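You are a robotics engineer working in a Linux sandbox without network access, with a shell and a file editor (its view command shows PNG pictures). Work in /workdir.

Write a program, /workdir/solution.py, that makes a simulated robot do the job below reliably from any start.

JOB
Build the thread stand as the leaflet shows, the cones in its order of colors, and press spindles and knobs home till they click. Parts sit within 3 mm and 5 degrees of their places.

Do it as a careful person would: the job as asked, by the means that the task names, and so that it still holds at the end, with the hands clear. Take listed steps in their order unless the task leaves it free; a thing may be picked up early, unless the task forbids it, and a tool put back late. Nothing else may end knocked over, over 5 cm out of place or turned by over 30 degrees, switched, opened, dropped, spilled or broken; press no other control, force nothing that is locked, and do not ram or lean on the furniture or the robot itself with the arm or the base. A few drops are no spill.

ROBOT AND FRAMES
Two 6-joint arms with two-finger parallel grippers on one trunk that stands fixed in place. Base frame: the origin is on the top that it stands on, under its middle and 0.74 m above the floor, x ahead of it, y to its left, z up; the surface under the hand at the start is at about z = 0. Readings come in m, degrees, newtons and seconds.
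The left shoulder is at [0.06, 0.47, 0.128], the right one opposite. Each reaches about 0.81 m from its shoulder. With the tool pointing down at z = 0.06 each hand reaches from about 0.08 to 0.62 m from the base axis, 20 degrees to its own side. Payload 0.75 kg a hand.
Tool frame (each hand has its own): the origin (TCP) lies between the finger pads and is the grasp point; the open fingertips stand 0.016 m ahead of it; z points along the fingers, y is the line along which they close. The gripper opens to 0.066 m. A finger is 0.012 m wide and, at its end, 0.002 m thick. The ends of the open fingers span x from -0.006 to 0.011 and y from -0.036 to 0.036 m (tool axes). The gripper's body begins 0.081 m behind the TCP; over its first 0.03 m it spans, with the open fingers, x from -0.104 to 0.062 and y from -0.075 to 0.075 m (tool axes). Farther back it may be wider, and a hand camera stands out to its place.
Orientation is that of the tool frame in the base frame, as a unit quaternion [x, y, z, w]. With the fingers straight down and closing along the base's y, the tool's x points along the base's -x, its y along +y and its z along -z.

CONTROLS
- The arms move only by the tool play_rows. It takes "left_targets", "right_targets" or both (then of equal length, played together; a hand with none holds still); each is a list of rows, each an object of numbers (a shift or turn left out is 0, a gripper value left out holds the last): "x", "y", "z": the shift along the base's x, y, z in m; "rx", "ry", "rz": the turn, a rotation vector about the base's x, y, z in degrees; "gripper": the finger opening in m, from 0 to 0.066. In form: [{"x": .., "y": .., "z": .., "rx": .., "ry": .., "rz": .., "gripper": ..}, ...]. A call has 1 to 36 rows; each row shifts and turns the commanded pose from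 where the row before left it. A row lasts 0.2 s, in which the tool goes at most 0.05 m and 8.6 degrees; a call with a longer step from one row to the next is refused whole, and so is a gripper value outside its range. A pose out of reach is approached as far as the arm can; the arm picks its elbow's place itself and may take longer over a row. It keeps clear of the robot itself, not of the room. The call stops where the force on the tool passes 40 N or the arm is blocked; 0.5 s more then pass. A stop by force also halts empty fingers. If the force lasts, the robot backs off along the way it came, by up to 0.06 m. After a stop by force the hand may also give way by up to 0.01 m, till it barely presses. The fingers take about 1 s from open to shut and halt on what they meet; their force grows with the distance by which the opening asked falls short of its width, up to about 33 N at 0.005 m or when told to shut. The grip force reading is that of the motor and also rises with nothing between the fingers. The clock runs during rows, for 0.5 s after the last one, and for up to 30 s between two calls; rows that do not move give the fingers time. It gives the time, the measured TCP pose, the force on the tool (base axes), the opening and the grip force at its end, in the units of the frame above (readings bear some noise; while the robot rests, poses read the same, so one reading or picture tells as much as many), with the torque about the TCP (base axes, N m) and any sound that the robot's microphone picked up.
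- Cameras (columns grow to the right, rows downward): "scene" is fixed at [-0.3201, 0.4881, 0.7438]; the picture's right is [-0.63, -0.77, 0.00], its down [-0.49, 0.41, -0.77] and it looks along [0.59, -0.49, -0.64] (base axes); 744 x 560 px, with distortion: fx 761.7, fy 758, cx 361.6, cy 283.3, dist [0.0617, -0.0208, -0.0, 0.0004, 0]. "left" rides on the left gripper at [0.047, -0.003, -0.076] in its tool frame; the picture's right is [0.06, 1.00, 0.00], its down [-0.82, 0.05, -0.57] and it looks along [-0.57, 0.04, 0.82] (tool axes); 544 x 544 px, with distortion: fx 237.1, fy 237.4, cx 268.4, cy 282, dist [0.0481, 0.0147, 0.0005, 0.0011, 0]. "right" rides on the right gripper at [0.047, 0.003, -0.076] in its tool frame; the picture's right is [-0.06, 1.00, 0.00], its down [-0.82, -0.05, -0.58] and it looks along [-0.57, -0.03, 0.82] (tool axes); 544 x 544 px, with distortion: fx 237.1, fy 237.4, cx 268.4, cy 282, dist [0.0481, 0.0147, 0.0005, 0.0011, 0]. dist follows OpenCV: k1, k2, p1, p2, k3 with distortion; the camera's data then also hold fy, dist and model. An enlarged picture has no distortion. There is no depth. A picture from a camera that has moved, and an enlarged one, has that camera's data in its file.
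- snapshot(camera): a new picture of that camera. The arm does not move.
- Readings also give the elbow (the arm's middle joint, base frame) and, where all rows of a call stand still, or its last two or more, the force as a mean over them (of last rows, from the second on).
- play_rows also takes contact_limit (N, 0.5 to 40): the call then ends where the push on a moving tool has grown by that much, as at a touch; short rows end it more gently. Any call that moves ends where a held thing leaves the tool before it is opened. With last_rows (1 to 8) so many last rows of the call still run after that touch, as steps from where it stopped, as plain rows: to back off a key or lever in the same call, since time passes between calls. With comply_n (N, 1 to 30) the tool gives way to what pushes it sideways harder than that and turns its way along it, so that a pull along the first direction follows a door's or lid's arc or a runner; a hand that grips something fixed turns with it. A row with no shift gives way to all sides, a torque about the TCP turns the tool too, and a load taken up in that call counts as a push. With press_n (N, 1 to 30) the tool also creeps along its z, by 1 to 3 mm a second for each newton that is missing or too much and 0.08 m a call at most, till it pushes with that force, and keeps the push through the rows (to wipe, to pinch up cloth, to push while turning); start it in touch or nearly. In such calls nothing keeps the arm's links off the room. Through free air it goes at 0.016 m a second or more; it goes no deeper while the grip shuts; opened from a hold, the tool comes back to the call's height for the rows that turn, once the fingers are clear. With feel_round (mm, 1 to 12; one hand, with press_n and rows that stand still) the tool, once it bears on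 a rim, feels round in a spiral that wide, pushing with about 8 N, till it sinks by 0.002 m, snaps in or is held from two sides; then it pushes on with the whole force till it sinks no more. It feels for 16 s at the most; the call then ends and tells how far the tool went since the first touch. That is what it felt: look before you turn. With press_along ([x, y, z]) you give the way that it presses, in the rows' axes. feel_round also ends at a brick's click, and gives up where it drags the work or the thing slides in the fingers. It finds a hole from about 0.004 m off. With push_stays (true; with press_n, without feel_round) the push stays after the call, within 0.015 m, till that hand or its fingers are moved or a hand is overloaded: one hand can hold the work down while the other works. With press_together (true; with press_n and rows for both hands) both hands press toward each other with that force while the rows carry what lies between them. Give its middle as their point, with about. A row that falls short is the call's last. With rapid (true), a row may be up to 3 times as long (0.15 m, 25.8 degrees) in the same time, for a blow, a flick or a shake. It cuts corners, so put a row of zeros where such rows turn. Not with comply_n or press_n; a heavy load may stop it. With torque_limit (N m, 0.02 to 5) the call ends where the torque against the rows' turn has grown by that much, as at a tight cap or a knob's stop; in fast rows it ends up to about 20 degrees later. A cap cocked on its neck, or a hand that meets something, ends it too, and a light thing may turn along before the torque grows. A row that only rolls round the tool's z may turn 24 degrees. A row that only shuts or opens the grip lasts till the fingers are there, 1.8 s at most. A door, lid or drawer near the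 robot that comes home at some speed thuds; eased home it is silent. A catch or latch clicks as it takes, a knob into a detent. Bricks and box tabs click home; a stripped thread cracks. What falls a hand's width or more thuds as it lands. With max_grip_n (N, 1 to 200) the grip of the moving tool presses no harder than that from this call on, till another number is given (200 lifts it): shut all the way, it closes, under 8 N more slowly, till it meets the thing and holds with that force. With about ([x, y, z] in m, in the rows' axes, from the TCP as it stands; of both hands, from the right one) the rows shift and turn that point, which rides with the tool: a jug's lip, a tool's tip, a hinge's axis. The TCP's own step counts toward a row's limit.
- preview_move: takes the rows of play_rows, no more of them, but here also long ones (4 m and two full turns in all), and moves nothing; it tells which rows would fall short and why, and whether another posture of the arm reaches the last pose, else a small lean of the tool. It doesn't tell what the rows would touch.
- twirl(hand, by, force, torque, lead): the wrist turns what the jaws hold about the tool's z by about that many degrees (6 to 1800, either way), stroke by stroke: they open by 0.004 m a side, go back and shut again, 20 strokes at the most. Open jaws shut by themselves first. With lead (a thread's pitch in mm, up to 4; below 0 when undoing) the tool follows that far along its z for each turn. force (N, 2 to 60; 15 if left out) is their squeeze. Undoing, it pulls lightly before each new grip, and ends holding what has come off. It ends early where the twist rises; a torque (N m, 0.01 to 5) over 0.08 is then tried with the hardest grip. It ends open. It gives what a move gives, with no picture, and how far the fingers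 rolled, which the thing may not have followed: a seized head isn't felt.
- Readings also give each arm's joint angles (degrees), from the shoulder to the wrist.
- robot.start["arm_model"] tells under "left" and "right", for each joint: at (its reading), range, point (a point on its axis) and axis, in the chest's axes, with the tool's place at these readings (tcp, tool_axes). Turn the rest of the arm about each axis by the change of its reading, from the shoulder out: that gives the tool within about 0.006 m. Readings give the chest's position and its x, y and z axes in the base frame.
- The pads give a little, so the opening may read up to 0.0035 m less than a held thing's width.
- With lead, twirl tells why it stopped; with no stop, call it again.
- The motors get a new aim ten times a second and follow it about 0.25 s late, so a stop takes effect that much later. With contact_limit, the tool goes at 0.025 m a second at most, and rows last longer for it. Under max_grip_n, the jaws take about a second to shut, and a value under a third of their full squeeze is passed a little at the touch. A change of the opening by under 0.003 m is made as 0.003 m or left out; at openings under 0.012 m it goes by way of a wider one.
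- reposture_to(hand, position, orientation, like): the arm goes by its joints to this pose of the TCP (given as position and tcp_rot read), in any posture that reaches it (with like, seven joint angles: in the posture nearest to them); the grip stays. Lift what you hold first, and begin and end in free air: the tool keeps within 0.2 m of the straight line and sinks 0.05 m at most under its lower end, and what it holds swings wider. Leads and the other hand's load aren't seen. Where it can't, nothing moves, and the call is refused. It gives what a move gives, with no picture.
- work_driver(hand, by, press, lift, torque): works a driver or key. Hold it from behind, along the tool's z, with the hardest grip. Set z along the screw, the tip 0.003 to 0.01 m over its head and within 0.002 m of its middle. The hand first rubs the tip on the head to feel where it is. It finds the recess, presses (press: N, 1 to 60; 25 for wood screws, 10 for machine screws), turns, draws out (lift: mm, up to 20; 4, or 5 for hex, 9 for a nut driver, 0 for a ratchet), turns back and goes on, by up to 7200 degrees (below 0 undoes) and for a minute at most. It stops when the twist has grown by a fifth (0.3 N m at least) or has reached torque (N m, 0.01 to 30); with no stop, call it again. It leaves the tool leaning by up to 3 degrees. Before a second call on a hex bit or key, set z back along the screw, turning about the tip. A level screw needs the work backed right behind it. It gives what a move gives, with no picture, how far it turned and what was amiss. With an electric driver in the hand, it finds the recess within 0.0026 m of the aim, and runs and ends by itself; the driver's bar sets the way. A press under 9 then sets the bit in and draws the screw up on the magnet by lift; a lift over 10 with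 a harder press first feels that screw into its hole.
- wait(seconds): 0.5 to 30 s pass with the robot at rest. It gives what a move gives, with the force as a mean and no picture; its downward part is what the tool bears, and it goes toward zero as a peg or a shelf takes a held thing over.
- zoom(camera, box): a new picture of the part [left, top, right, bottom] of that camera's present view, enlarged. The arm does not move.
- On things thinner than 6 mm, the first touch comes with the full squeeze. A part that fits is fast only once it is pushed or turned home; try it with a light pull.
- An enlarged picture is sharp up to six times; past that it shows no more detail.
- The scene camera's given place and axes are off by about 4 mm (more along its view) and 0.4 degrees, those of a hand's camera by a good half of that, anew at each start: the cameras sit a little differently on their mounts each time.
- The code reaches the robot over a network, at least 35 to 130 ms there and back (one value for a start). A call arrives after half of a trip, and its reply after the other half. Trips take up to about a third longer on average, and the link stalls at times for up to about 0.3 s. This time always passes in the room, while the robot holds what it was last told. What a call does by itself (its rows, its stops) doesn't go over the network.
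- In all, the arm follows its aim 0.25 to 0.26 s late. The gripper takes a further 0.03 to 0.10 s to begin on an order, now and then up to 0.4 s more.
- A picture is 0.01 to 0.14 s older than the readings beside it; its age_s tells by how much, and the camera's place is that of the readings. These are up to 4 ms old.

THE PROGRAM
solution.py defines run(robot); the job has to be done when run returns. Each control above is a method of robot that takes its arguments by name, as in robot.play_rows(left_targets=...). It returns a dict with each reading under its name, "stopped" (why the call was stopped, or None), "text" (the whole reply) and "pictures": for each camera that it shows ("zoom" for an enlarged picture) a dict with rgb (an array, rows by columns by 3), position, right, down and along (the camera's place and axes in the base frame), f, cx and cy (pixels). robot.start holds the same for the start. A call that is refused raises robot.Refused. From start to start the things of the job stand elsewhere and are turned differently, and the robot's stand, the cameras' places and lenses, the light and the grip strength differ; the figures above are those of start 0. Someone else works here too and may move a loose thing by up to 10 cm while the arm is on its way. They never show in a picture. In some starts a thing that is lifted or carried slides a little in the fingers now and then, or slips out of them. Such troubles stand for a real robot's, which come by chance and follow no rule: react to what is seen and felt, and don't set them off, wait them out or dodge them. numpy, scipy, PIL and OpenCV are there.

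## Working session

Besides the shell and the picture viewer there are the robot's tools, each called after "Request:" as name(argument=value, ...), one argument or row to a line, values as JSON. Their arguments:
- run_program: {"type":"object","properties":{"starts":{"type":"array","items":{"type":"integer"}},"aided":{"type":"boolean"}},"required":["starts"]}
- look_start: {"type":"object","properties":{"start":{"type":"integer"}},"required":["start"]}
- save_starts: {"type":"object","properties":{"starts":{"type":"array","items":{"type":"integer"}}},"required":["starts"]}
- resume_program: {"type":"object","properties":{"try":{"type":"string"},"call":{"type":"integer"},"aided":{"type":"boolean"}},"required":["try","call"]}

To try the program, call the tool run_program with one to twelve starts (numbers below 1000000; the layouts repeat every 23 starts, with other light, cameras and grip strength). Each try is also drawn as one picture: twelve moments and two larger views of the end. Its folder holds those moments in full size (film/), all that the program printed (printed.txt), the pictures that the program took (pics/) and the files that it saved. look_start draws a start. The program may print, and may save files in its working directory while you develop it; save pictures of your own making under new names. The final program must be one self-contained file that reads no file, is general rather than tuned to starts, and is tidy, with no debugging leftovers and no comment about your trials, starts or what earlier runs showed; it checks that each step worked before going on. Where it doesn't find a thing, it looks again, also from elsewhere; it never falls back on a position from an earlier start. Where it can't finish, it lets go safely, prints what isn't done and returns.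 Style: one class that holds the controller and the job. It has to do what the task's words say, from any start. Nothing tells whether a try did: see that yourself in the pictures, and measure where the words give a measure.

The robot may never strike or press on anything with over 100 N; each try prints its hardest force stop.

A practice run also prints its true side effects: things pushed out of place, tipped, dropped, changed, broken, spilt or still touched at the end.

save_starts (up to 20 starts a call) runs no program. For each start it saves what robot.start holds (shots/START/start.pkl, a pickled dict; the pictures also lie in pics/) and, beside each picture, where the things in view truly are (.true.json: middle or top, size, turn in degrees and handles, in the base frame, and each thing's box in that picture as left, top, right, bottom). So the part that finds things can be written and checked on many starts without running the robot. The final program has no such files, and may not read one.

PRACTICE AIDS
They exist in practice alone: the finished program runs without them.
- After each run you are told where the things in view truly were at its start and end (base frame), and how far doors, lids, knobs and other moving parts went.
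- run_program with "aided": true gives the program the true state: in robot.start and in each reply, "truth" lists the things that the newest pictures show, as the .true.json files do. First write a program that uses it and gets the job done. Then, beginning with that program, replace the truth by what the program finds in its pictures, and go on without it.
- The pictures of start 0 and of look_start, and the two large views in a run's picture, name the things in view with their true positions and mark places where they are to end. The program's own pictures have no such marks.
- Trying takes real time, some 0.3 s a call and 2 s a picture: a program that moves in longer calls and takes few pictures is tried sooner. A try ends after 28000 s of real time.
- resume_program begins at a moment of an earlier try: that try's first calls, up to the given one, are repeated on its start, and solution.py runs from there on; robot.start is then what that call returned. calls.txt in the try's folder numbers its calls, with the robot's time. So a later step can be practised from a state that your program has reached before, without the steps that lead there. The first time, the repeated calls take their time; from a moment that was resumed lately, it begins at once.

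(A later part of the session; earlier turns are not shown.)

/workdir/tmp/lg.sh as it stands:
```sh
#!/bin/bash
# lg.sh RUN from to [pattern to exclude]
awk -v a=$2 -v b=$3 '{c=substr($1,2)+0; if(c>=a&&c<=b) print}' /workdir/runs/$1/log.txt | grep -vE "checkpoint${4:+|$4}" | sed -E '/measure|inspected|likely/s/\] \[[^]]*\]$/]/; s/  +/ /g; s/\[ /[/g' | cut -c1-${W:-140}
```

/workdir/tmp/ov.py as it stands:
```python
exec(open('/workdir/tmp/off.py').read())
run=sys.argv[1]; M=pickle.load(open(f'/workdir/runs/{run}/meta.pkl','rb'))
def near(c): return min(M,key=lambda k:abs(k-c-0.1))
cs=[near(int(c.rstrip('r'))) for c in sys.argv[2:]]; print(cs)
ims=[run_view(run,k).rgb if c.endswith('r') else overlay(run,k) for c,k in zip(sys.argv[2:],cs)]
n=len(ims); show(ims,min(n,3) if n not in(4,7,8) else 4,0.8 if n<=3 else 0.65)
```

Request:
run_program(
  starts=[109,110,111,112,113,114,115,116,117,118,119,120],
)

```text
start 109: the program ran to its end; ended at 1190 s after 751 calls; force stops 0; side effects: none; picture: runs/059_start109/film.png
truly, at the start (base frame, m): thread stand base middle [0.275, 0.015, 0.011], turned 90.0 degrees; felt pad middle [0.392, -0.265, 0.005], turned -91.0 degrees; embroidery cone middle [0.417, 0.26, 0.035], turned -44.0 degrees; felt pad middle [0.155, -0.309, 0.005], turned 56.0 degrees; embroidery cone middle [0.306, 0.336, 0.035], turned -85.0 degrees; felt pad middle [0.296, -0.282, 0.005], turned 55.0 degrees; embroidery cone middle [0.37, -0.121, 0.035], turned 135.0 degrees; felt pad middle [0.31, -0.423, 0.005], turned -110.0 degrees; embroidery cone middle [0.405, 0.137, 0.035], turned 56.0 degrees; thread guide bar middle [0.465, 0.0, 0.017], turned -90.0 degrees; guide post middle [0.19, 0.354, 0.091], turned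 -95.0 degrees; guide post middle [0.183, 0.264, 0.091], turned -95.0 degrees; spindle middle [0.146, 0.357, 0.053], turned -95.0 degrees; spindle middle [0.143, 0.312, 0.053], turned -95.0 degrees; spindle middle [0.139, 0.268, 0.053], turned -95.0 degrees; spindle middle [0.187, 0.309, 0.053], turned -95.0 degrees
truly, at the end (base frame, m): thread stand base middle [0.275, 0.015, 0.011], turned 90.0 degrees; felt pad middle [0.269, 0.046, 0.026], turned 161.0 degrees; embroidery cone middle [0.268, -0.078, 0.066], turned -85.0 degrees; felt pad middle [0.268, -0.016, 0.026], turned 115.0 degrees; embroidery cone middle [0.268, -0.015, 0.066], turned -128.0 degrees; felt pad middle [0.269, -0.077, 0.026], turned 48.0 degrees; embroidery cone middle [0.268, 0.045, 0.066], turned 164.0 degrees; felt pad middle [0.269, 0.108, 0.026], turned 5.0 degrees; embroidery cone middle [0.269, 0.108, 0.066], turned 38.0 degrees; thread guide bar middle [0.269, 0.016, 0.161], turned -90.0 degrees; guide post middle [0.269, 0.163, 0.092], turned -101.0 degrees; guide post middle [0.268, -0.133, 0.092], turned -102.0 degrees; spindle middle [0.269, 0.046, 0.054], turned -144.0 degrees; spindle middle [0.269, -0.016, 0.054], turned -155.0 degrees; spindle middle [0.268, -0.078, 0.054], turned 162.0 degrees; spindle middle [0.269, 0.108, 0.054], turned -91.0 degrees

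finished calls 751 cpu 147

start 110: the program ran to its end; ended at 1133 s after 714 calls; force stops 0; side effects: none; picture: runs/059_start110/film.png
truly, at the start (base frame, m): thread stand base middle [0.224, -0.05, 0.011], turned -90.0 degrees; felt pad middle [0.195, -0.418, 0.005], turned 65.0 degrees; embroidery cone middle [0.035, 0.125, 0.035], turned 122.0 degrees; felt pad middle [0.199, -0.264, 0.005], turned -16.0 degrees; embroidery cone middle [0.411, 0.137, 0.035], turned -62.0 degrees; felt pad middle [0.393, -0.44, 0.005], turned -98.0 degrees; embroidery cone middle [0.047, -0.112, 0.035], turned 5.0 degrees; felt pad middle [0.336, -0.344, 0.005], turned 90.0 degrees; embroidery cone middle [0.306, -0.131, 0.035], turned 177.0 degrees; thread guide bar middle [0.408, -0.098, 0.017], turned -94.0 degrees; guide post middle [0.233, 0.334, 0.091], turned -101.0 degrees; guide post middle [0.216, 0.245, 0.091], turned -101.0 degrees; spindle middle [0.19, 0.342, 0.053], turned -101.0 degrees; spindle middle [0.181, 0.298, 0.053], turned -101.0 degrees; spindle middle [0.173, 0.254, 0.053], turned -101.0 degrees; spindle middle [0.225, 0.29, 0.053], turned -101.0 degrees
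truly, at the end (base frame, m): thread stand base middle [0.224, -0.05, 0.011], turned -90.0 degrees; felt pad middle [0.23, -0.142, 0.026], turned 145.0 degrees; embroidery cone middle [0.23, 0.042, 0.066], turned 128.0 degrees; felt pad middle [0.23, -0.081, 0.026], turned -12.0 degrees; embroidery cone middle [0.23, -0.018, 0.066], turned -78.0 degrees; felt pad middle [0.23, -0.019, 0.026], turned -44.0 degrees; embroidery cone middle [0.229, -0.08, 0.066], turned -13.0 degrees; felt pad middle [0.23, 0.043, 0.026], turned 7.0 degrees; embroidery cone middle [0.229, -0.143, 0.066], turned -165.0 degrees; thread guide bar middle [0.23, -0.05, 0.161], turned -90.0 degrees; guide post middle [0.23, 0.098, 0.092], turned -126.0 degrees; guide post middle [0.23, -0.198, 0.092], turned -155.0 degrees; spindle middle [0.23, -0.081, 0.054], turned -123.0 degrees; spindle middle [0.23, -0.019, 0.054], turned -161.0 degrees; spindle middle [0.23, -0.143, 0.054], turned 154.0 degrees; spindle middle [0.23, 0.043, 0.054], turned -95.0 degrees

finished calls 714 cpu 108

start 111: the program ran to its end; ended at 1144 s after 726 calls; force stops 0; side effects: none; picture: runs/059_start111/film.png
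truly, at the start (base frame, m): thread stand base middle [0.131, 0.05, 0.011], turned 89.0 degrees; felt pad middle [0.076, -0.258, 0.005], turned 23.0 degrees; embroidery cone middle [0.28, 0.19, 0.035], turned 12.0 degrees; felt pad middle [0.349, -0.12, 0.005], turned -83.0 degrees; embroidery cone middle [0.352, 0.325, 0.035], turned -163.0 degrees; felt pad middle [0.195, -0.225, 0.005], turned -80.0 degrees; embroidery cone middle [0.274, -0.272, 0.035], turned -155.0 degrees; felt pad middle [0.436, -0.283, 0.005], turned -10.0 degrees; embroidery cone middle [0.292, -0.027, 0.035], turned -112.0 degrees; thread guide bar middle [0.4, 0.086, 0.017], turned -92.0 degrees; guide post middle [0.274, 0.428, 0.091], turned -105.0 degrees; guide post middle [0.251, 0.341, 0.091], turned -105.0 degrees; spindle middle [0.232, 0.439, 0.053], turned -105.0 degrees; spindle middle [0.22, 0.396, 0.053], turned -105.0 degrees; spindle middle [0.208, 0.352, 0.053], turned -105.0 degrees; spindle middle [0.263, 0.384, 0.053], turned -105.0 degrees
truly, at the end (base frame, m): thread stand base middle [0.131, 0.05, 0.011], turned 89.0 degrees; felt pad middle [0.126, 0.081, 0.026], turned -114.0 degrees; embroidery cone middle [0.125, -0.043, 0.066], turned -16.0 degrees; felt pad middle [0.127, 0.143, 0.026], turned 177.0 degrees; embroidery cone middle [0.125, 0.019, 0.066], turned 142.0 degrees; felt pad middle [0.124, -0.044, 0.026], turned -122.0 degrees; embroidery cone middle [0.126, 0.082, 0.066], turned -138.0 degrees; felt pad middle [0.125, 0.019, 0.026], turned 32.0 degrees; embroidery cone middle [0.127, 0.142, 0.066], turned -130.0 degrees; thread guide bar middle [0.125, 0.05, 0.161], turned -91.0 degrees; guide post middle [0.124, -0.098, 0.092], turned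 -173.0 degrees; guide post middle [0.127, 0.198, 0.092], turned -147.0 degrees; spindle middle [0.125, 0.019, 0.054], turned -177.0 degrees; spindle middle [0.125, 0.081, 0.054], turned 179.0 degrees; spindle middle [0.124, -0.043, 0.054], turned -177.0 degrees; spindle middle [0.126, 0.143, 0.054], turned -105.0 degrees

finished calls 726 cpu 127

start 112: the program ran to its end; ended at 1097 s after 711 calls; force stops 0; side effects: none; picture: runs/059_start112/film.png
truly, at the start (base frame, m): thread stand base middle [0.143, 0.034, 0.011], turned -85.0 degrees; felt pad middle [0.363, -0.32, 0.005], turned 82.0 degrees; embroidery cone middle [0.28, -0.055, 0.035], turned -143.0 degrees; felt pad middle [0.064, -0.322, 0.005], turned 175.0 degrees; embroidery cone middle [0.261, 0.106, 0.035], turned -113.0 degrees; felt pad middle [0.254, -0.174, 0.005], turned -172.0 degrees; embroidery cone middle [0.364, -0.126, 0.035], turned -123.0 degrees; felt pad middle [0.272, -0.332, 0.005], turned 115.0 degrees; embroidery cone middle [0.338, 0.133, 0.035], turned 179.0 degrees; thread guide bar middle [0.434, -0.076, 0.017], turned -91.0 degrees; guide post middle [0.302, 0.334, 0.091], turned -104.0 degrees; guide post middle [0.281, 0.247, 0.091], turned -104.0 degrees; spindle middle [0.259, 0.345, 0.053], turned -104.0 degrees; spindle middle [0.249, 0.301, 0.053], turned -104.0 degrees; spindle middle [0.238, 0.257, 0.053], turned -104.0 degrees; spindle middle [0.291, 0.291, 0.053], turned -104.0 degrees
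truly, at the end (base frame, m): thread stand base middle [0.143, 0.034, 0.011], turned -85.0 degrees; felt pad middle [0.147, 0.064, 0.026], turned -2.0 degrees; embroidery cone middle [0.142, 0.127, 0.066], turned -145.0 degrees; felt pad middle [0.157, -0.058, 0.026], turned 175.0 degrees; embroidery cone middle [0.147, 0.065, 0.066], turned -126.0 degrees; felt pad middle [0.152, 0.003, 0.026], turned -169.0 degrees; embroidery cone middle [0.152, 0.003, 0.066], turned -65.0 degrees; felt pad middle [0.141, 0.127, 0.026], turned -21.0 degrees; embroidery cone middle [0.158, -0.058, 0.066], turned 118.0 degrees; thread guide bar middle [0.149, 0.034, 0.161], turned -85.0 degrees; guide post middle [0.136, 0.181, 0.092], turned -152.0 degrees; guide post middle [0.162, -0.113, 0.092], turned -140.0 degrees; spindle middle [0.157, -0.059, 0.054], turned -158.0 degrees; spindle middle [0.146, 0.065, 0.054], turned -172.0 degrees; spindle middle [0.152, 0.003, 0.054], turned -171.0 degrees; spindle middle [0.141, 0.127, 0.054], turned -105.0 degrees

finished calls 711 cpu 96

start 113: the program ran to its end; ended at 1100 s after 721 calls; force stops 0; side effects: none; picture: runs/059_start113/film.png
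truly, at the start (base frame, m): thread stand base middle [0.304, -0.022, 0.011], turned -90.0 degrees; felt pad middle [0.138, -0.24, 0.005], turned 99.0 degrees; embroidery cone middle [0.078, 0.112, 0.035], turned 91.0 degrees; felt pad middle [0.405, -0.148, 0.005], turned -4.0 degrees; embroidery cone middle [0.302, 0.203, 0.035], turned -27.0 degrees; felt pad middle [0.255, -0.286, 0.005], turned -98.0 degrees; embroidery cone middle [0.434, -0.232, 0.035], turned -170.0 degrees; felt pad middle [0.363, -0.324, 0.005], turned 89.0 degrees; embroidery cone middle [0.39, 0.254, 0.035], turned 143.0 degrees; thread guide bar middle [0.466, 0.035, 0.017], turned -89.0 degrees; guide post middle [0.253, 0.381, 0.091], turned -100.0 degrees; guide post middle [0.238, 0.292, 0.091], turned -100.0 degrees; spindle middle [0.21, 0.388, 0.053], turned -100.0 degrees; spindle middle [0.202, 0.343, 0.053], turned -100.0 degrees; spindle middle [0.195, 0.299, 0.053], turned -100.0 degrees; spindle middle [0.245, 0.336, 0.053], turned -100.0 degrees
truly, at the end (base frame, m): thread stand base middle [0.304, -0.022, 0.011], turned -90.0 degrees; felt pad middle [0.31, 0.009, 0.026], turned -29.0 degrees; embroidery cone middle [0.31, 0.071, 0.066], turned 122.0 degrees; felt pad middle [0.31, -0.054, 0.026], turned 74.0 degrees; embroidery cone middle [0.31, 0.008, 0.066], turned -57.0 degrees; felt pad middle [0.31, -0.115, 0.026], turned -137.0 degrees; embroidery cone middle [0.31, -0.052, 0.066], turned -116.0 degrees; felt pad middle [0.309, 0.071, 0.026], turned -24.0 degrees; embroidery cone middle [0.31, -0.115, 0.066], turned 54.0 degrees; thread guide bar middle [0.31, -0.022, 0.161], turned -90.0 degrees; guide post middle [0.309, 0.126, 0.092], turned -106.0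 degrees; guide post middle [0.311, -0.17, 0.092], turned -179.0 degrees; spindle middle [0.31, -0.053, 0.054], turned -123.0 degrees; spindle middle [0.31, 0.009, 0.054], turned -148.0 degrees; spindle middle [0.31, -0.115, 0.054], turned 168.0 degrees; spindle middle [0.31, 0.071, 0.054], turned -33.0 degrees
[580 907s] post 1 did not go in
finished calls 721 cpu 94

start 114: the program ran to its end; ended at 1195 s after 785 calls; force stops 0; side effects: none; picture: runs/059_start114/film.png
truly, at the start (base frame, m): thread stand base middle [0.196, 0.039, 0.011], turned 117.0 degrees; felt pad middle [0.286, -0.424, 0.005], turned 7.0 degrees; embroidery cone middle [0.379, 0.067, 0.035], turned 136.0 degrees; felt pad middle [0.129, -0.297, 0.005], turned 38.0 degrees; embroidery cone middle [0.406, 0.279, 0.035], turned 120.0 degrees; felt pad middle [0.297, -0.34, 0.005], turned -60.0 degrees; embroidery cone middle [0.094, -0.174, 0.035], turned 75.0 degrees; felt pad middle [0.426, -0.211, 0.005], turned -119.0 degrees; embroidery cone middle [0.122, 0.309, 0.035], turned -76.0 degrees; thread guide bar middle [0.454, 0.001, 0.017], turned -88.0 degrees; guide post middle [0.299, 0.354, 0.091], turned -73.0 degrees; guide post middle [0.326, 0.268, 0.091], turned -73.0 degrees; spindle middle [0.257, 0.34, 0.053], turned -73.0 degrees; spindle middle [0.27, 0.297, 0.053], turned -73.0 degrees; spindle middle [0.284, 0.254, 0.053], turned -73.0 degrees; spindle middle [0.312, 0.311, 0.053], turned -73.0 degrees
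truly, at the end (base frame, m): thread stand base middle [0.196, 0.039, 0.011], turned 117.0 degrees; felt pad middle [0.177, 0.064, 0.026], turned -44.0 degrees; embroidery cone middle [0.233, -0.047, 0.066], turned 109.0 degrees; felt pad middle [0.232, -0.047, 0.026], turned 47.0 degrees; embroidery cone middle [0.205, 0.008, 0.066], turned 57.0 degrees; felt pad middle [0.205, 0.008, 0.026], turned 27.0 degrees; embroidery cone middle [0.176, 0.064, 0.066], turned 85.0 degrees; felt pad middle [0.148, 0.119, 0.026], turned 127.0 degrees; embroidery cone middle [0.149, 0.118, 0.066], turned -78.0 degrees; thread guide bar middle [0.191, 0.036, 0.161], turned -63.0 degrees; guide post middle [0.124, 0.168, 0.092], turned -123.0 degrees; guide post middle [0.258, -0.096, 0.092], turned -74.0 degrees; spindle middle [0.232, -0.047, 0.054], turned -122.0 degrees; spindle middle [0.176, 0.064, 0.054], turned 15.0 degrees; spindle middle [0.204, 0.008, 0.054], turned -165.0 degrees; spindle middle [0.148, 0.119, 0.054], turned -105.0 degrees
[367 585s] pad 1 did not go in; [598 902s] post 1 did not go in
finished calls 785 cpu 100

start 115: the program ran to its end; ended at 1737 s after 1000 calls; force stops 0; side effects: none; picture: runs/059_start115/film.png
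truly, at the start (base frame, m): thread stand base middle [0.269, 0.007, 0.011], turned -92.0 degrees; felt pad middle [0.379, -0.1, 0.005], turned 95.0 degrees; embroidery cone middle [0.373, 0.015, 0.035], turned 2.0 degrees; felt pad middle [0.424, -0.404, 0.005], turned -24.0 degrees; embroidery cone middle [0.104, 0.11, 0.035], turned 20.0 degrees; felt pad middle [0.418, -0.273, 0.005], turned 145.0 degrees; embroidery cone middle [0.393, -0.185, 0.035], turned -100.0 degrees; felt pad middle [0.02, -0.132, 0.005], turned 139.0 degrees; embroidery cone middle [0.255, -0.258, 0.035], turned 167.0 degrees; thread guide bar middle [0.449, 0.023, 0.017], turned -87.0 degrees; guide post middle [0.281, 0.314, 0.091], turned -117.0 degrees; guide post middle [0.241, 0.233, 0.091], turned -117.0 degrees; spindle middle [0.242, 0.334, 0.053], turned -117.0 degrees; spindle middle [0.222, 0.293, 0.053], turned -117.0 degrees; spindle middle [0.202, 0.253, 0.053], turned -117.0 degrees; spindle middle [0.261, 0.274, 0.053], turned -117.0 degrees
truly, at the end (base frame, m): thread stand base middle [0.269, 0.007, 0.011], turned -92.0 degrees; felt pad middle [0.272, -0.087, 0.026], turned 99.0 degrees; embroidery cone middle [0.279, 0.099, 0.066], turned 5.0 degrees; felt pad middle [0.277, 0.037, 0.026], turned -93.0 degrees; embroidery cone middle [0.276, 0.038, 0.066], turned 36.0 degrees; embroidery cone middle [0.275, -0.024, 0.066], turned -74.0 degrees; felt pad middle [0.279, 0.099, 0.026], turned -161.0 degrees; embroidery cone middle [0.273, -0.087, 0.066], turned -178.0 degrees; thread guide bar middle [0.055, -0.212, 0.005], turned -179.0 degrees; guide post middle [0.28, 0.155, 0.092], turned -136.0 degrees; guide post middle [0.27, -0.141, 0.092], turned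 174.0 degrees; spindle middle [0.278, 0.1, 0.054], turned -91.0 degrees; parts block middle [0.243, 0.284, 0.012], turned -116.0 degrees
[562 858s] bar is not seen in the fingers; [589 907s] post 2 is not seen in its hole; [997 1732s] TROUBLE no post can be taken; [997 1732s] TROUBLE no post can be taken; [997 1732s] TROUBLE no post can be taken; [997 1732s] TROUBLE no post can be taken; [997 1732s] TROUBLE no post can be taken; [997 1732s] TROUBLE no post can be taken; [997 1732s] TROUBLE no post can be taken; [997 1732s] TROUBLE no post can be taken
GAVE UP: [('fit', 'post', 5), ('fit', 'bar', 0)] calls 1000 cpu 399

start 116: the program ran to its end; ended at 1127 s after 728 calls; force stops 0; side effects: none; picture: runs/059_start116/film.png
truly, at the start (base frame, m): thread stand base middle [0.262, -0.024, 0.011], turned -87.0 degrees; felt pad middle [0.4, -0.06, 0.005], turned 110.0 degrees; embroidery cone middle [0.328, -0.312, 0.035], turned 16.0 degrees; embroidery cone middle [0.309, 0.249, 0.035], turned -86.0 degrees; felt pad middle [0.445, -0.171, 0.005], turned -73.0 degrees; embroidery cone middle [0.141, -0.249, 0.035], turned -74.0 degrees; felt pad middle [0.425, -0.431, 0.005], turned 124.0 degrees; embroidery cone middle [0.122, 0.136, 0.035], turned -126.0 degrees; thread guide bar middle [0.473, 0.059, 0.017], turned -86.0 degrees; guide post middle [0.227, 0.373, 0.091], turned -85.0 degrees; guide post middle [0.235, 0.284, 0.091], turned -85.0 degrees; spindle middle [0.183, 0.369, 0.053], turned -85.0 degrees; spindle middle [0.187, 0.324, 0.053], turned -85.0 degrees; spindle middle [0.191, 0.28, 0.053], turned -85.0 degrees; spindle middle [0.231, 0.328, 0.053], turned -85.0 degrees; post knob middle [0.125, -0.169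, 0.01], turned 94.0 degrees
truly, at the end (base frame, m): thread stand base middle [0.262, -0.024, 0.011], turned -87.0 degrees; felt pad middle [0.263, 0.07, 0.026], turned 102.0 degrees; embroidery cone middle [0.264, 0.069, 0.066], turned 60.0 degrees; felt pad middle [0.273, -0.116, 0.026], turned 59.0 degrees; embroidery cone middle [0.267, 0.007, 0.066], turned -150.0 degrees; felt pad middle [0.266, 0.008, 0.026], turned 18.0 degrees; embroidery cone middle [0.269, -0.054, 0.066], turned -78.0 degrees; felt pad middle [0.27, -0.055, 0.026], turned 164.0 degrees; embroidery cone middle [0.273, -0.117, 0.066], turned -155.0 degrees; thread guide bar middle [0.268, -0.024, 0.161], turned -87.0 degrees; guide post middle [0.261, 0.124, 0.092], turned -124.0 degrees; guide post middle [0.275, -0.171, 0.092], turned -159.0 degrees; spindle middle [0.27, -0.055, 0.054], turned -148.0 degrees; spindle middle [0.266, 0.007, 0.054], turned -154.0 degrees; spindle middle [0.273, -0.117, 0.054], turned 161.0 degrees; spindle middle [0.263, 0.069, 0.054], turned -88.0 degrees

finished calls 728 cpu 90

start 117: the program ran to its end; ended at 1106 s after 734 calls; force stops 0; side effects: none; picture: runs/059_start117/film.png
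truly, at the start (base frame, m): thread stand base middle [0.296, -0.018, 0.011], turned -89.0 degrees; felt pad middle [0.382, -0.292, 0.005], turned 57.0 degrees; embroidery cone middle [0.507, -0.227, 0.035], turned 78.0 degrees; felt pad middle [0.082, -0.218, 0.005], turned 67.0 degrees; embroidery cone middle [0.123, 0.105, 0.035], turned -98.0 degrees; felt pad middle [0.198, -0.353, 0.005], turned 115.0 degrees; embroidery cone middle [0.387, 0.191, 0.035], turned 109.0 degrees; felt pad middle [0.27, -0.433, 0.005], turned -153.0 degrees; embroidery cone middle [0.396, 0.303, 0.035], turned 81.0 degrees; thread guide bar middle [0.466, -0.022, 0.017], turned -92.0 degrees; guide post middle [0.319, 0.344, 0.091], turned -116.0 degrees; guide post middle [0.279, 0.263, 0.091], turned -116.0 degrees; spindle middle [0.279, 0.363, 0.053], turned -116.0 degrees; spindle middle [0.259, 0.323, 0.053], turned -116.0 degrees; spindle middle [0.239, 0.283, 0.053], turned -116.0 degrees; spindle middle [0.299, 0.303, 0.053], turned -116.0 degrees
truly, at the end (base frame, m): thread stand base middle [0.296, -0.018, 0.011], turned -89.0 degrees; felt pad middle [0.301, 0.076, 0.026], turned -65.0 degrees; embroidery cone middle [0.301, 0.076, 0.066], turned 121.0 degrees; felt pad middle [0.301, 0.013, 0.026], turned -68.0 degrees; embroidery cone middle [0.301, 0.013, 0.066], turned -78.0 degrees; felt pad middle [0.303, -0.111, 0.026], turned 133.0 degrees; embroidery cone middle [0.304, -0.049, 0.066], turned 79.0 degrees; felt pad middle [0.302, -0.048, 0.026], turned -109.0 degrees; embroidery cone middle [0.304, -0.111, 0.066], turned 137.0 degrees; thread guide bar middle [0.302, -0.018, 0.161], turned -89.0 degrees; guide post middle [0.299, 0.13, 0.092],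 turned -147.0 degrees; guide post middle [0.305, -0.166, 0.092], turned -155.0 degrees; spindle middle [0.304, -0.11, 0.054], turned -117.0 degrees; spindle middle [0.303, -0.048, 0.054], turned -123.0 degrees; spindle middle [0.301, 0.014, 0.054], turned -151.0 degrees; spindle middle [0.3, 0.076, 0.054], turned -88.0 degrees
[616 931s] right hand did not reach the bar
finished calls 734 cpu 87

start 118: the program ran to its end; ended at 1157 s after 752 calls; force stops 0; side effects: none; picture: runs/059_start118/film.png
truly, at the start (base frame, m): thread stand base middle [0.224, -0.05, 0.011], turned -90.0 degrees; felt pad middle [0.169, -0.354, 0.005], turned 22.0 degrees; embroidery cone middle [0.238, 0.196, 0.035], turned -63.0 degrees; felt pad middle [0.313, -0.292, 0.005], turned 52.0 degrees; embroidery cone middle [0.287, 0.268, 0.035], turned 165.0 degrees; felt pad middle [0.45, -0.412, 0.005], turned 57.0 degrees; embroidery cone middle [0.336, -0.103, 0.035], turned 165.0 degrees; felt pad middle [0.445, -0.325, 0.005], turned 121.0 degrees; embroidery cone middle [0.032, -0.091, 0.035], turned -20.0 degrees; thread guide bar middle [0.408, -0.001, 0.017], turned -97.0 degrees; guide post middle [0.127, 0.312, 0.091], turned -71.0 degrees; guide post middle [0.156, 0.227, 0.091], turned -71.0 degrees; spindle middle [0.085, 0.298, 0.053], turned -71.0 degrees; spindle middle [0.1, 0.255, 0.053], turned -71.0 degrees; spindle middle [0.114, 0.213, 0.053], turned -71.0 degrees; spindle middle [0.141, 0.269, 0.053], turned -71.0 degrees
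truly, at the end (base frame, m): thread stand base middle [0.224, -0.05, 0.011], turned -90.0 degrees; felt pad middle [0.23, -0.142, 0.026], turned 54.0 degrees; embroidery cone middle [0.23, 0.044, 0.066], turned -79.0 degrees; felt pad middle [0.23, 0.043, 0.026], turned -39.0 degrees; embroidery cone middle [0.231, -0.019, 0.066], turned 135.0 degrees; felt pad middle [0.23, -0.018, 0.026], turned 163.0 degrees; embroidery cone middle [0.23, -0.08, 0.066], turned -177.0 degrees; felt pad middle [0.23, -0.082, 0.026], turned 171.0 degrees; embroidery cone middle [0.231, -0.144, 0.066], turned -39.0 degrees; thread guide bar middle [0.23, -0.05, 0.161], turned -90.0 degrees; guide post middle [0.23, 0.098, 0.092], turned -67.0 degrees; guide post middle [0.23, -0.198, 0.092], turned -28.0 degrees; spindle middle [0.23, -0.081, 0.054], turned -122.0 degrees; spindle middle [0.23, -0.019, 0.054], turned 102.0 degrees; spindle middle [0.23, -0.143, 0.054], turned 157.0 degrees; spindle middle [0.23, 0.043, 0.054], turned -97.0 degrees
[542 852s] post 1 did not go down; [580 896s] post 1 did not go down
finished calls 752 cpu 106

start 119: the program ran to its end; ended at 1119 s after 740 calls; force stops 0; side effects: none; picture: runs/059_start119/film.png
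truly, at the start (base frame, m): thread stand base middle [0.218, -0.045, 0.011], turned -91.0 degrees; felt pad middle [0.347, -0.198, 0.005], turned -61.0 degrees; embroidery cone middle [0.578, -0.285, 0.035], turned 26.0 degrees; felt pad middle [0.1, -0.337, 0.005], turned 117.0 degrees; embroidery cone middle [0.381, 0.09, 0.035], turned -100.0 degrees; felt pad middle [0.261, -0.271, 0.005], turned 56.0 degrees; embroidery cone middle [0.458, -0.337, 0.035], turned -175.0 degrees; felt pad middle [0.28, -0.359, 0.005], turned -99.0 degrees; embroidery cone middle [0.338, 0.19, 0.035], turned -140.0 degrees; thread guide bar middle [0.462, 0.023, 0.017], turned -97.0 degrees; guide post middle [0.25, 0.288, 0.091], turned -92.0 degrees; guide post middle [0.247, 0.198, 0.091], turned -92.0 degrees; spindle middle [0.206, 0.289, 0.053], turned -92.0 degrees; spindle middle [0.204, 0.244, 0.053], turned -92.0 degrees; spindle middle [0.203, 0.199, 0.053], turned -92.0 degrees; spindle middle [0.248, 0.243, 0.053], turned -92.0 degrees
truly, at the end (base frame, m): thread stand base middle [0.218, -0.045, 0.011], turned -91.0 degrees; felt pad middle [0.224, -0.014, 0.026], turned -54.0 degrees; embroidery cone middle [0.224, 0.048, 0.066], turned 79.0 degrees; felt pad middle [0.222, -0.138, 0.026], turned 121.0 degrees; embroidery cone middle [0.225, -0.014, 0.066], turned -131.0 degrees; felt pad middle [0.223, -0.075, 0.026], turned 39.0 degrees; embroidery cone middle [0.224, -0.076, 0.066], turned -134.0 degrees; felt pad middle [0.225, 0.048, 0.026], turned 165.0 degrees; embroidery cone middle [0.223, -0.138, 0.066], turned -112.0 degrees; thread guide bar middle [0.223, -0.045, 0.161], turned -91.0 degrees; guide post middle [0.222, -0.193, 0.092], turned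 -111.0 degrees; guide post middle [0.226, 0.103, 0.092], turned -98.0 degrees; spindle middle [0.223, -0.138, 0.054], turned -123.0 degrees; spindle middle [0.223, -0.076, 0.054], turned -124.0 degrees; spindle middle [0.224, -0.014, 0.054], turned -159.0 degrees; spindle middle [0.225, 0.048, 0.054], turned -36.0 degrees

finished calls 740 cpu 100

start 120: the program ran to its end; ended at 1085 s after 715 calls; force stops 0; side effects: none; picture: runs/059_start120/film.png
truly, at the start (base frame, m): thread stand base middle [0.131, 0.048, 0.011], turned 81.0 degrees; felt pad middle [0.476, -0.26, 0.005], turned 148.0 degrees; embroidery cone middle [0.331, -0.104, 0.035], turned -105.0 degrees; felt pad middle [0.457, -0.121, 0.005], turned 127.0 degrees; embroidery cone middle [0.357, 0.12, 0.035], turned 33.0 degrees; felt pad middle [0.33, -0.02, 0.005], turned 99.0 degrees; embroidery cone middle [0.313, 0.217, 0.035], turned -75.0 degrees; felt pad middle [0.29, -0.324, 0.005], turned 25.0 degrees; embroidery cone middle [0.305, -0.211, 0.035], turned -7.0 degrees; thread guide bar middle [0.475, 0.029, 0.017], turned -92.0 degrees; guide post middle [0.281, 0.31, 0.091], turned -68.0 degrees; spindle middle [0.206, 0.377, 0.053], turned -68.0 degrees; spindle middle [0.223, 0.335, 0.053], turned -68.0 degrees; spindle middle [0.24, 0.294, 0.053], turned -68.0 degrees; spindle middle [0.264, 0.352, 0.053], turned -68.0 degrees; post knob middle [0.392, -0.229, 0.01], turned -3.0 degrees
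truly, at the end (base frame, m): thread stand base middle [0.131, 0.048, 0.011], turned 81.0 degrees; felt pad middle [0.12, 0.017, 0.026], turned -166.0 degrees; embroidery cone middle [0.11, -0.043, 0.066], turned -71.0 degrees; felt pad middle [0.111, -0.044, 0.026], turned -154.0 degrees; embroidery cone middle [0.12, 0.018, 0.066], turned 7.0 degrees; felt pad middle [0.139, 0.141, 0.026], turned 87.0 degrees; embroidery cone middle [0.129, 0.079, 0.066], turned -90.0 degrees; felt pad middle [0.13, 0.079, 0.026], turned -150.0 degrees; embroidery cone middle [0.138, 0.14, 0.066], turned 61.0 degrees; thread guide bar middle [0.124, 0.049, 0.161], turned -99.0 degrees; guide post middle [0.147, 0.195, 0.092], turned -119.0 degrees; guide post middle [0.102, -0.098, 0.092], turned -119.0 degrees; spindle middle [0.111, -0.043, 0.054], turned -167.0 degrees; spindle middle [0.129, 0.079, 0.054], turned 7.0 degrees; spindle middle [0.12, 0.018, 0.054], turned -172.0 degrees; spindle middle [0.139, 0.14, 0.054], turned -102.0 degrees
[603 928s] bar did not go in
finished calls 715 cpu 102
```

```bash
cd /workdir; W=150 tmp/lg.sh 059_start115 535 660 "likely" | head -70; echo; W=150 tmp/lg.sh 059_start117 606 620;  W=170 tmp/lg.sh 059_start118 520 590 "measure base|mate"
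```

```text
[535 825s] hold post 1 0.76 99 moved [0.07 0.03 -0.36] [0.12 -0.01 -0. ] w 10.7
[536 825s] measure base 0.99 178 [-0.34 0.17 1.06] [0. -0.01]
[547 839s] try [0.5 -0.5 2.7] [-0.2 1. -1.4] [-0.3 1.2 -4.3] lag 0.0
[548 840s] lowered [0.29 0.42 -0.33] F[3.4 -5.3 5.8] w10.7 stop=None
[549 840s] hold post 1 0.64 82 moved [-1.77 -0.05 -0.19] [0.69 0.02 0.01] w 10.7
[549 840s] foot short -0.1
[552 844s] measure post 1 0.87 138 [0.36 -0.02 -0.51] [-0.22 0.14]
[552 844s] pick bar left lean 20 cost 0.9 gape 0.04 [0. 0. 40.]
[554 849s] measure bar 0.88 175 [0.9 0.9 1.87] [0. -0.04]
[557 851s] measure bar 0.78 152 [0.13 0.15 0.24] [0.01 -0.06]
[560 854s] at grasp [0.38 0.57 0.32]
[561 855s] width 21.0 33.3
[562 858s] STOPPED stopped in row 10 (left hand): the held thing left the tool; the comma
[562 858s] TROUBLE the bar is not seen in the fingers
[567 865s] inspected bar 1 0.99 [456.62 16.52 15.85]
[570 872s] inspected bar 2 0.98 [456.76 16.57 15.86]
[574 884s] inspected bar 3 0.98 [456.45 16.65 16.07]
[574 884s] pick bar right lean 28 cost 2.8 gape 0.04 [0. 0. 40.]
[576 891s] measure bar 0.96 194 [-0.31 -1.02 0.13] [-0.15 0.14]
[579 894s] measure bar 0.94 185 [-0.07 0.49 -0.61] [-0.13 0.04]
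[583 898s] at grasp [0.54 0.18 0.41]
[584 899s] width 21.1 33.0
[586 901s] hold bar 0.91 163 moved [-0.34 -0.06 -0.06] [0.12 -0.21 -0.06] w 21.1
[586 901s] mate bar 0 cost 0.3 0
[589 907s] measure base 0.62 58 [-1.77 -29.95 -0.01] [0. -0.]
[589 907s] measure post 2 0.0 0 [0. 0. 0.] [-0.15 0.16]
[589 907s] TROUBLE the post 2 is not seen in its hole
[591 909s] hold bar 0.78 141 moved [-0.06 0.02 0.05] [0.01 -0.14 -0. ] w 21.1
[591 909s] set down bar [50. -210. 1.] [0. 0. 1.]
[594 915s] hold bar 0.88 159 moved [0.08 0. -0.06] [-0. 0.01 0. ] w 21.1
[596 919s] down at [50.86 -209.98 4.29]
[599 922s] measure bar 0.95 186 [-0.04 -1.01 0.37] [0.16 0.01]
[602 927s] inspected post 2 1 0.31 [263.65 -167.88 85.56]
[603 927s] inspected post 2 1 0.49 [267.73 -154.75 105.75]
[604 927s] inspected post 2 1 0.38 [237.84 -38.41 100.34]
[605 927s] inspected post 2 1 0.4 [300.97 -69.07 27.54]
[608 936s] inspected post 2 2 0.37 [263.36 -155.7 97.61]
[611 943s] inspected post 2 3 0.27 [262.57 -156.72 99.02]
[614 951s] inspected post 2 1 0.16 [270.98 -175.42 132.41]
[615 951s] inspected post 2 1 0.37 [664.83 -359.86 54.13]
[616 951s] inspected post 2 1 0.24 [422.51 -74.73 74.45]
[617 951s] inspected post 2 1 0.37 [257.25 -175.47 78.49]
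[620 959s] inspected post 2 1 0.4 [210.06 -61.64 98.53]
[621 959s] inspected post 2 1 0.22 [275.09 -66.73 97.71]
[622 959s] inspected post 2 1 0.16 [210.14 -108.47 105.87]
[625 968s] inspected post 2 1 0.42 [315.71 -106.07 124.83]
[626 968s] inspected post 2 1 0.4 [432.75 -19.39 63.93]
[627 968s] inspected post 2 1 0.32 [310.31 -22.51 57.93]
[630 975s] inspected post 2 2 0.33 [301.31 -103.15 19.04]
[634 986s] inspected post 2 3 0.38 [302.61 -82.18 20.8 ]
[638 998s] inspected post 2 1 0.08 [270.16 -175.19 111.96]
[639 998s] inspected post 2 1 0.4 [214.16 -115.37 82.31]
[640 998s] inspected post 2 1 0.32 [245.49 -87.41 29.45]
[641 998s] inspected post 2 1 0.27 [384.06 -76.62 71.62]
[644 1006s] inspected post 2 1 0.78 [421.68 -94.85 103.13]
[647 1011s] inspected post 2 2 0.39 [426.05 -84.71 87.54]
[651 1022s] inspected post 2 3 0.29 [430.54 -74.14 71.27]
[654 1030s] inspected post 2 1 0.28 [270.19 -172.29 92.98]
[655 1030s] inspected post 2 1 0.38 [251.64 6.44 28.85]
[656 1030s] inspected post 2 1 0.63 [288.51 33.06 83.32]
[657 1030s] inspected post 2 1 0.2 [248.17 -106.75 99.72]
[660 1038s] inspected post 2 2 0.2 [300.81 18.77 46.92]

[608 922s] measure bar 0.94 187 [0.04 -0.01 0.29] [-0. 0.08]
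[615 930s] at grasp [-2.49 -2.1 -6.9 ]
[616 931s] TROUBLE the right hand did not reach the bar
[616 931s] pick bar left lean 28 cost 3.7 gape 0.04 [0. 0. 40.]
[619 943s] measure bar 0.91 183 [0.25 2.46 -0.36] [-0.01 -0.07]
[524 825s] at grasp [0.13 0.4 0.78]
[525 826s] width 10.6 33.2
[527 829s] hold post 1 0.77 69 moved [0.47 0.52 0.24] [-0.01 -0.12 0.01] w 10.6
[529 837s] hold post 1 0.86 75 moved [0.06 0.07 -0.45] [-0.19 -0.01 0.19] w 10.6
[532 839s] hold post 1 0.82 71 moved [0.03 -0.06 0.17] [0.09 0.04 -0.09] w 10.6
[539 847s] try [1.2 0.1 1.8] [-0.5 0.2 -1.8] [-0.6 -0.5 -4.8] lag 0.0
[540 849s] lowered [-0.21 0.61 -0.17] F[2.6 -2.7 7.3] w10.6 stop=None
[541 849s] hold post 1 0.78 57 moved [-8.34 0.22 -8.34] [-0.68 -0.24 0.73] w 10.6
[541 849s] foot short 11.6
[542 852s] TROUBLE the post 1 did not go down
[544 853s] hold post 1 0.74 53 moved [2.13 -0.09 2.62] [0.38 0.15 -0.41] w 10.6
[546 856s] hold post 1 0.68 50 moved [3.31 0.03 2.37] [-0.21 -0.03 0.23] w 10.6
[549 858s] hold post 1 0.69 52 moved [-2.54 -0.09 -2.1 ] [0.07 0.04 -0.07] w 10.6
[577 891s] try [3.4 2.3 3.7] [3.1 2. 1.5] [-0.4 -2. -2.9] [-0.6 -1.4 -2.7] [-1.4 -0.5 -4.6] lag 0.0
[578 894s] lowered [-1.3 0.62 1.16] F[4.6 2.5 2.8] w10.8 stop=None
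[579 894s] hold post 1 0.73 51 moved [-7.04 -0.04 -7.86] [-0.87 0.03 0.95] w 10.8
[579 894s] foot short 11.7
[580 896s] TROUBLE the post 1 did not go down
[582 898s] hold post 1 0.73 52 moved [2.22 -0.22 2.01] [0.14 0.38 -0.16] w 10.8
[584 900s] hold post 1 0.71 52 moved [2.59 0.01 1.11] [-0.41 -0.06 0.46] w 10.8
[587 903s] hold post 1 0.72 53 moved [4.23 -0.04 4.75] [0.39 -0.05 -0.44] w 10.8
[589 905s] hold post 1 0.81 62 moved [0.5 0.02 0.79] [0.12 -0.07 -0.13] w 10.8
```

```bash
cd /workdir && python3 tmp/ov.py 059_start115 588 589 601 && cp tmp/m.png tmp/m1.png && python3 tmp/ov.py 059_start118 532 541 544 546 && grep -h "measure base" runs/05[6789]*/log.txt | awk '{print $5}' | sort -n | head -30 | tr '\n' ' '
```

```text
[588, 589, 601]
[532, 541, 544, 546]
0.0 0.0 0.0 0.0 0.0 0.0 0.0 0.0 0.0 0.0 0.0 0.0 0.0 0.0 0.0 0.0 0.0 0.0 0.0 0.0 0.0 0.0 0.0 0.12 0.22 0.44 0.44 0.51 0.55 0.55 
```

View /workdir/tmp/m1.png

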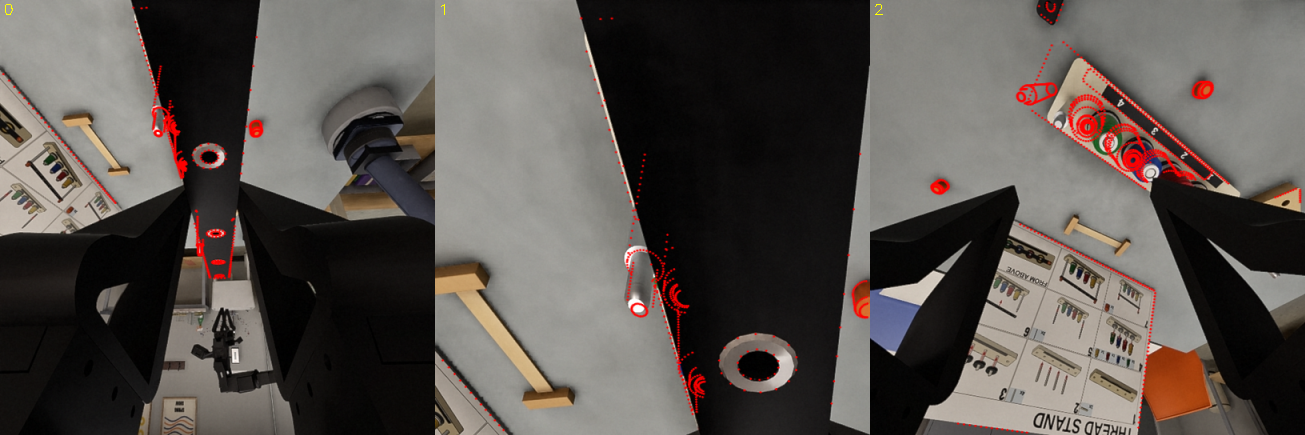

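View /workdir/tmp/m.png

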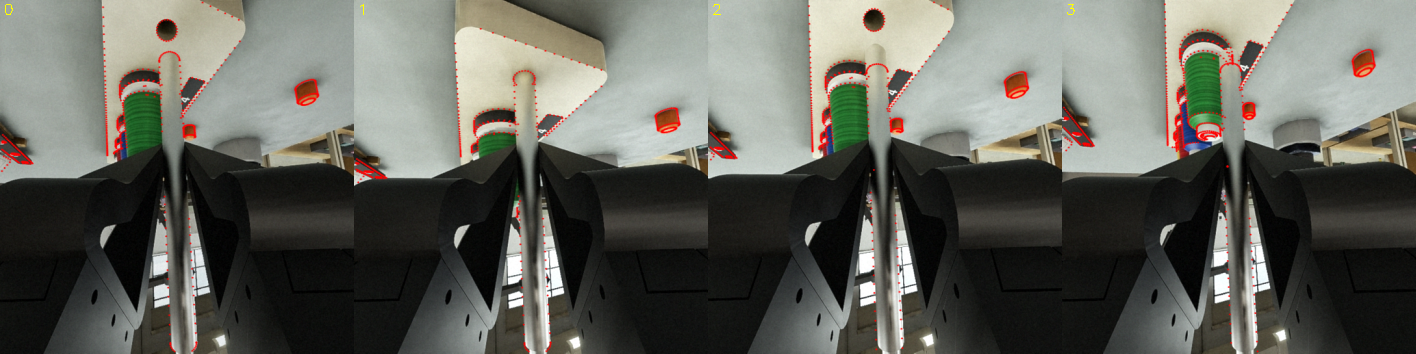

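```bash
cd /workdir && ls src exp && wc -l src/* && cat build.sh
```

```text
exp:
core.py
dev.py
drop.py
e1.py
e2.py
e3.py
e4.py
ent.py
fc.py
fi.py
full.py
inj.py
j1.py
j2.py
j3.py
kin.py
p.py
t1.py
t2.py
t3.py
t4.py
t5.py
t6.py
t7.py
t8.py

src:
00_head.py
10_math.py
20_shapes.py
30_vision.py
40_spot.py
45_stray.py
50_class.py
60_find.py
70_plan.py
75_handle.py
80_job.py
99_run.py
    99 src/00_head.py
   125 src/10_math.py
   107 src/20_shapes.py
   183 src/30_vision.py
    84 src/40_spot.py
   130 src/45_stray.py
   393 src/50_class.py
   199 src/60_find.py
   191 src/70_plan.py
   363 src/75_handle.py
   127 src/80_job.py
     4 src/99_run.py
  2005 total
#!/bin/bash
cd /workdir
if [ -n "$1" ]; then cat $(ls src/*.py | grep -v 99_) exp/dev.py "$@" > solution.py; else cat src/*.py | grep -v '# dev$' > solution.py; fi
python3 -m py_compile solution.py && wc -l solution.py
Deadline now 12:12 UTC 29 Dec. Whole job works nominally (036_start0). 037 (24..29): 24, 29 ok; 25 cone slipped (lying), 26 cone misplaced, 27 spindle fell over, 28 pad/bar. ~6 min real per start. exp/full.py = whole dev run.
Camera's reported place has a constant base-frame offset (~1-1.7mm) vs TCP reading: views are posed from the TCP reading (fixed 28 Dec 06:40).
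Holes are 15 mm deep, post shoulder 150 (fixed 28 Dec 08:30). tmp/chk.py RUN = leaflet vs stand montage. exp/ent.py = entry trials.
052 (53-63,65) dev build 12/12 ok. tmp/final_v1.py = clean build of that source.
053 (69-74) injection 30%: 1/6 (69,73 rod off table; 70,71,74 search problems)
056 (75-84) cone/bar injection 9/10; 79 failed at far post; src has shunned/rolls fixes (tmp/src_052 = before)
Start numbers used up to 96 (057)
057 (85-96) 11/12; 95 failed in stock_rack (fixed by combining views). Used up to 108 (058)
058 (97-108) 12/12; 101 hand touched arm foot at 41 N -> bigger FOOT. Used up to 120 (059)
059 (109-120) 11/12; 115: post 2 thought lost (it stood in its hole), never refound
```

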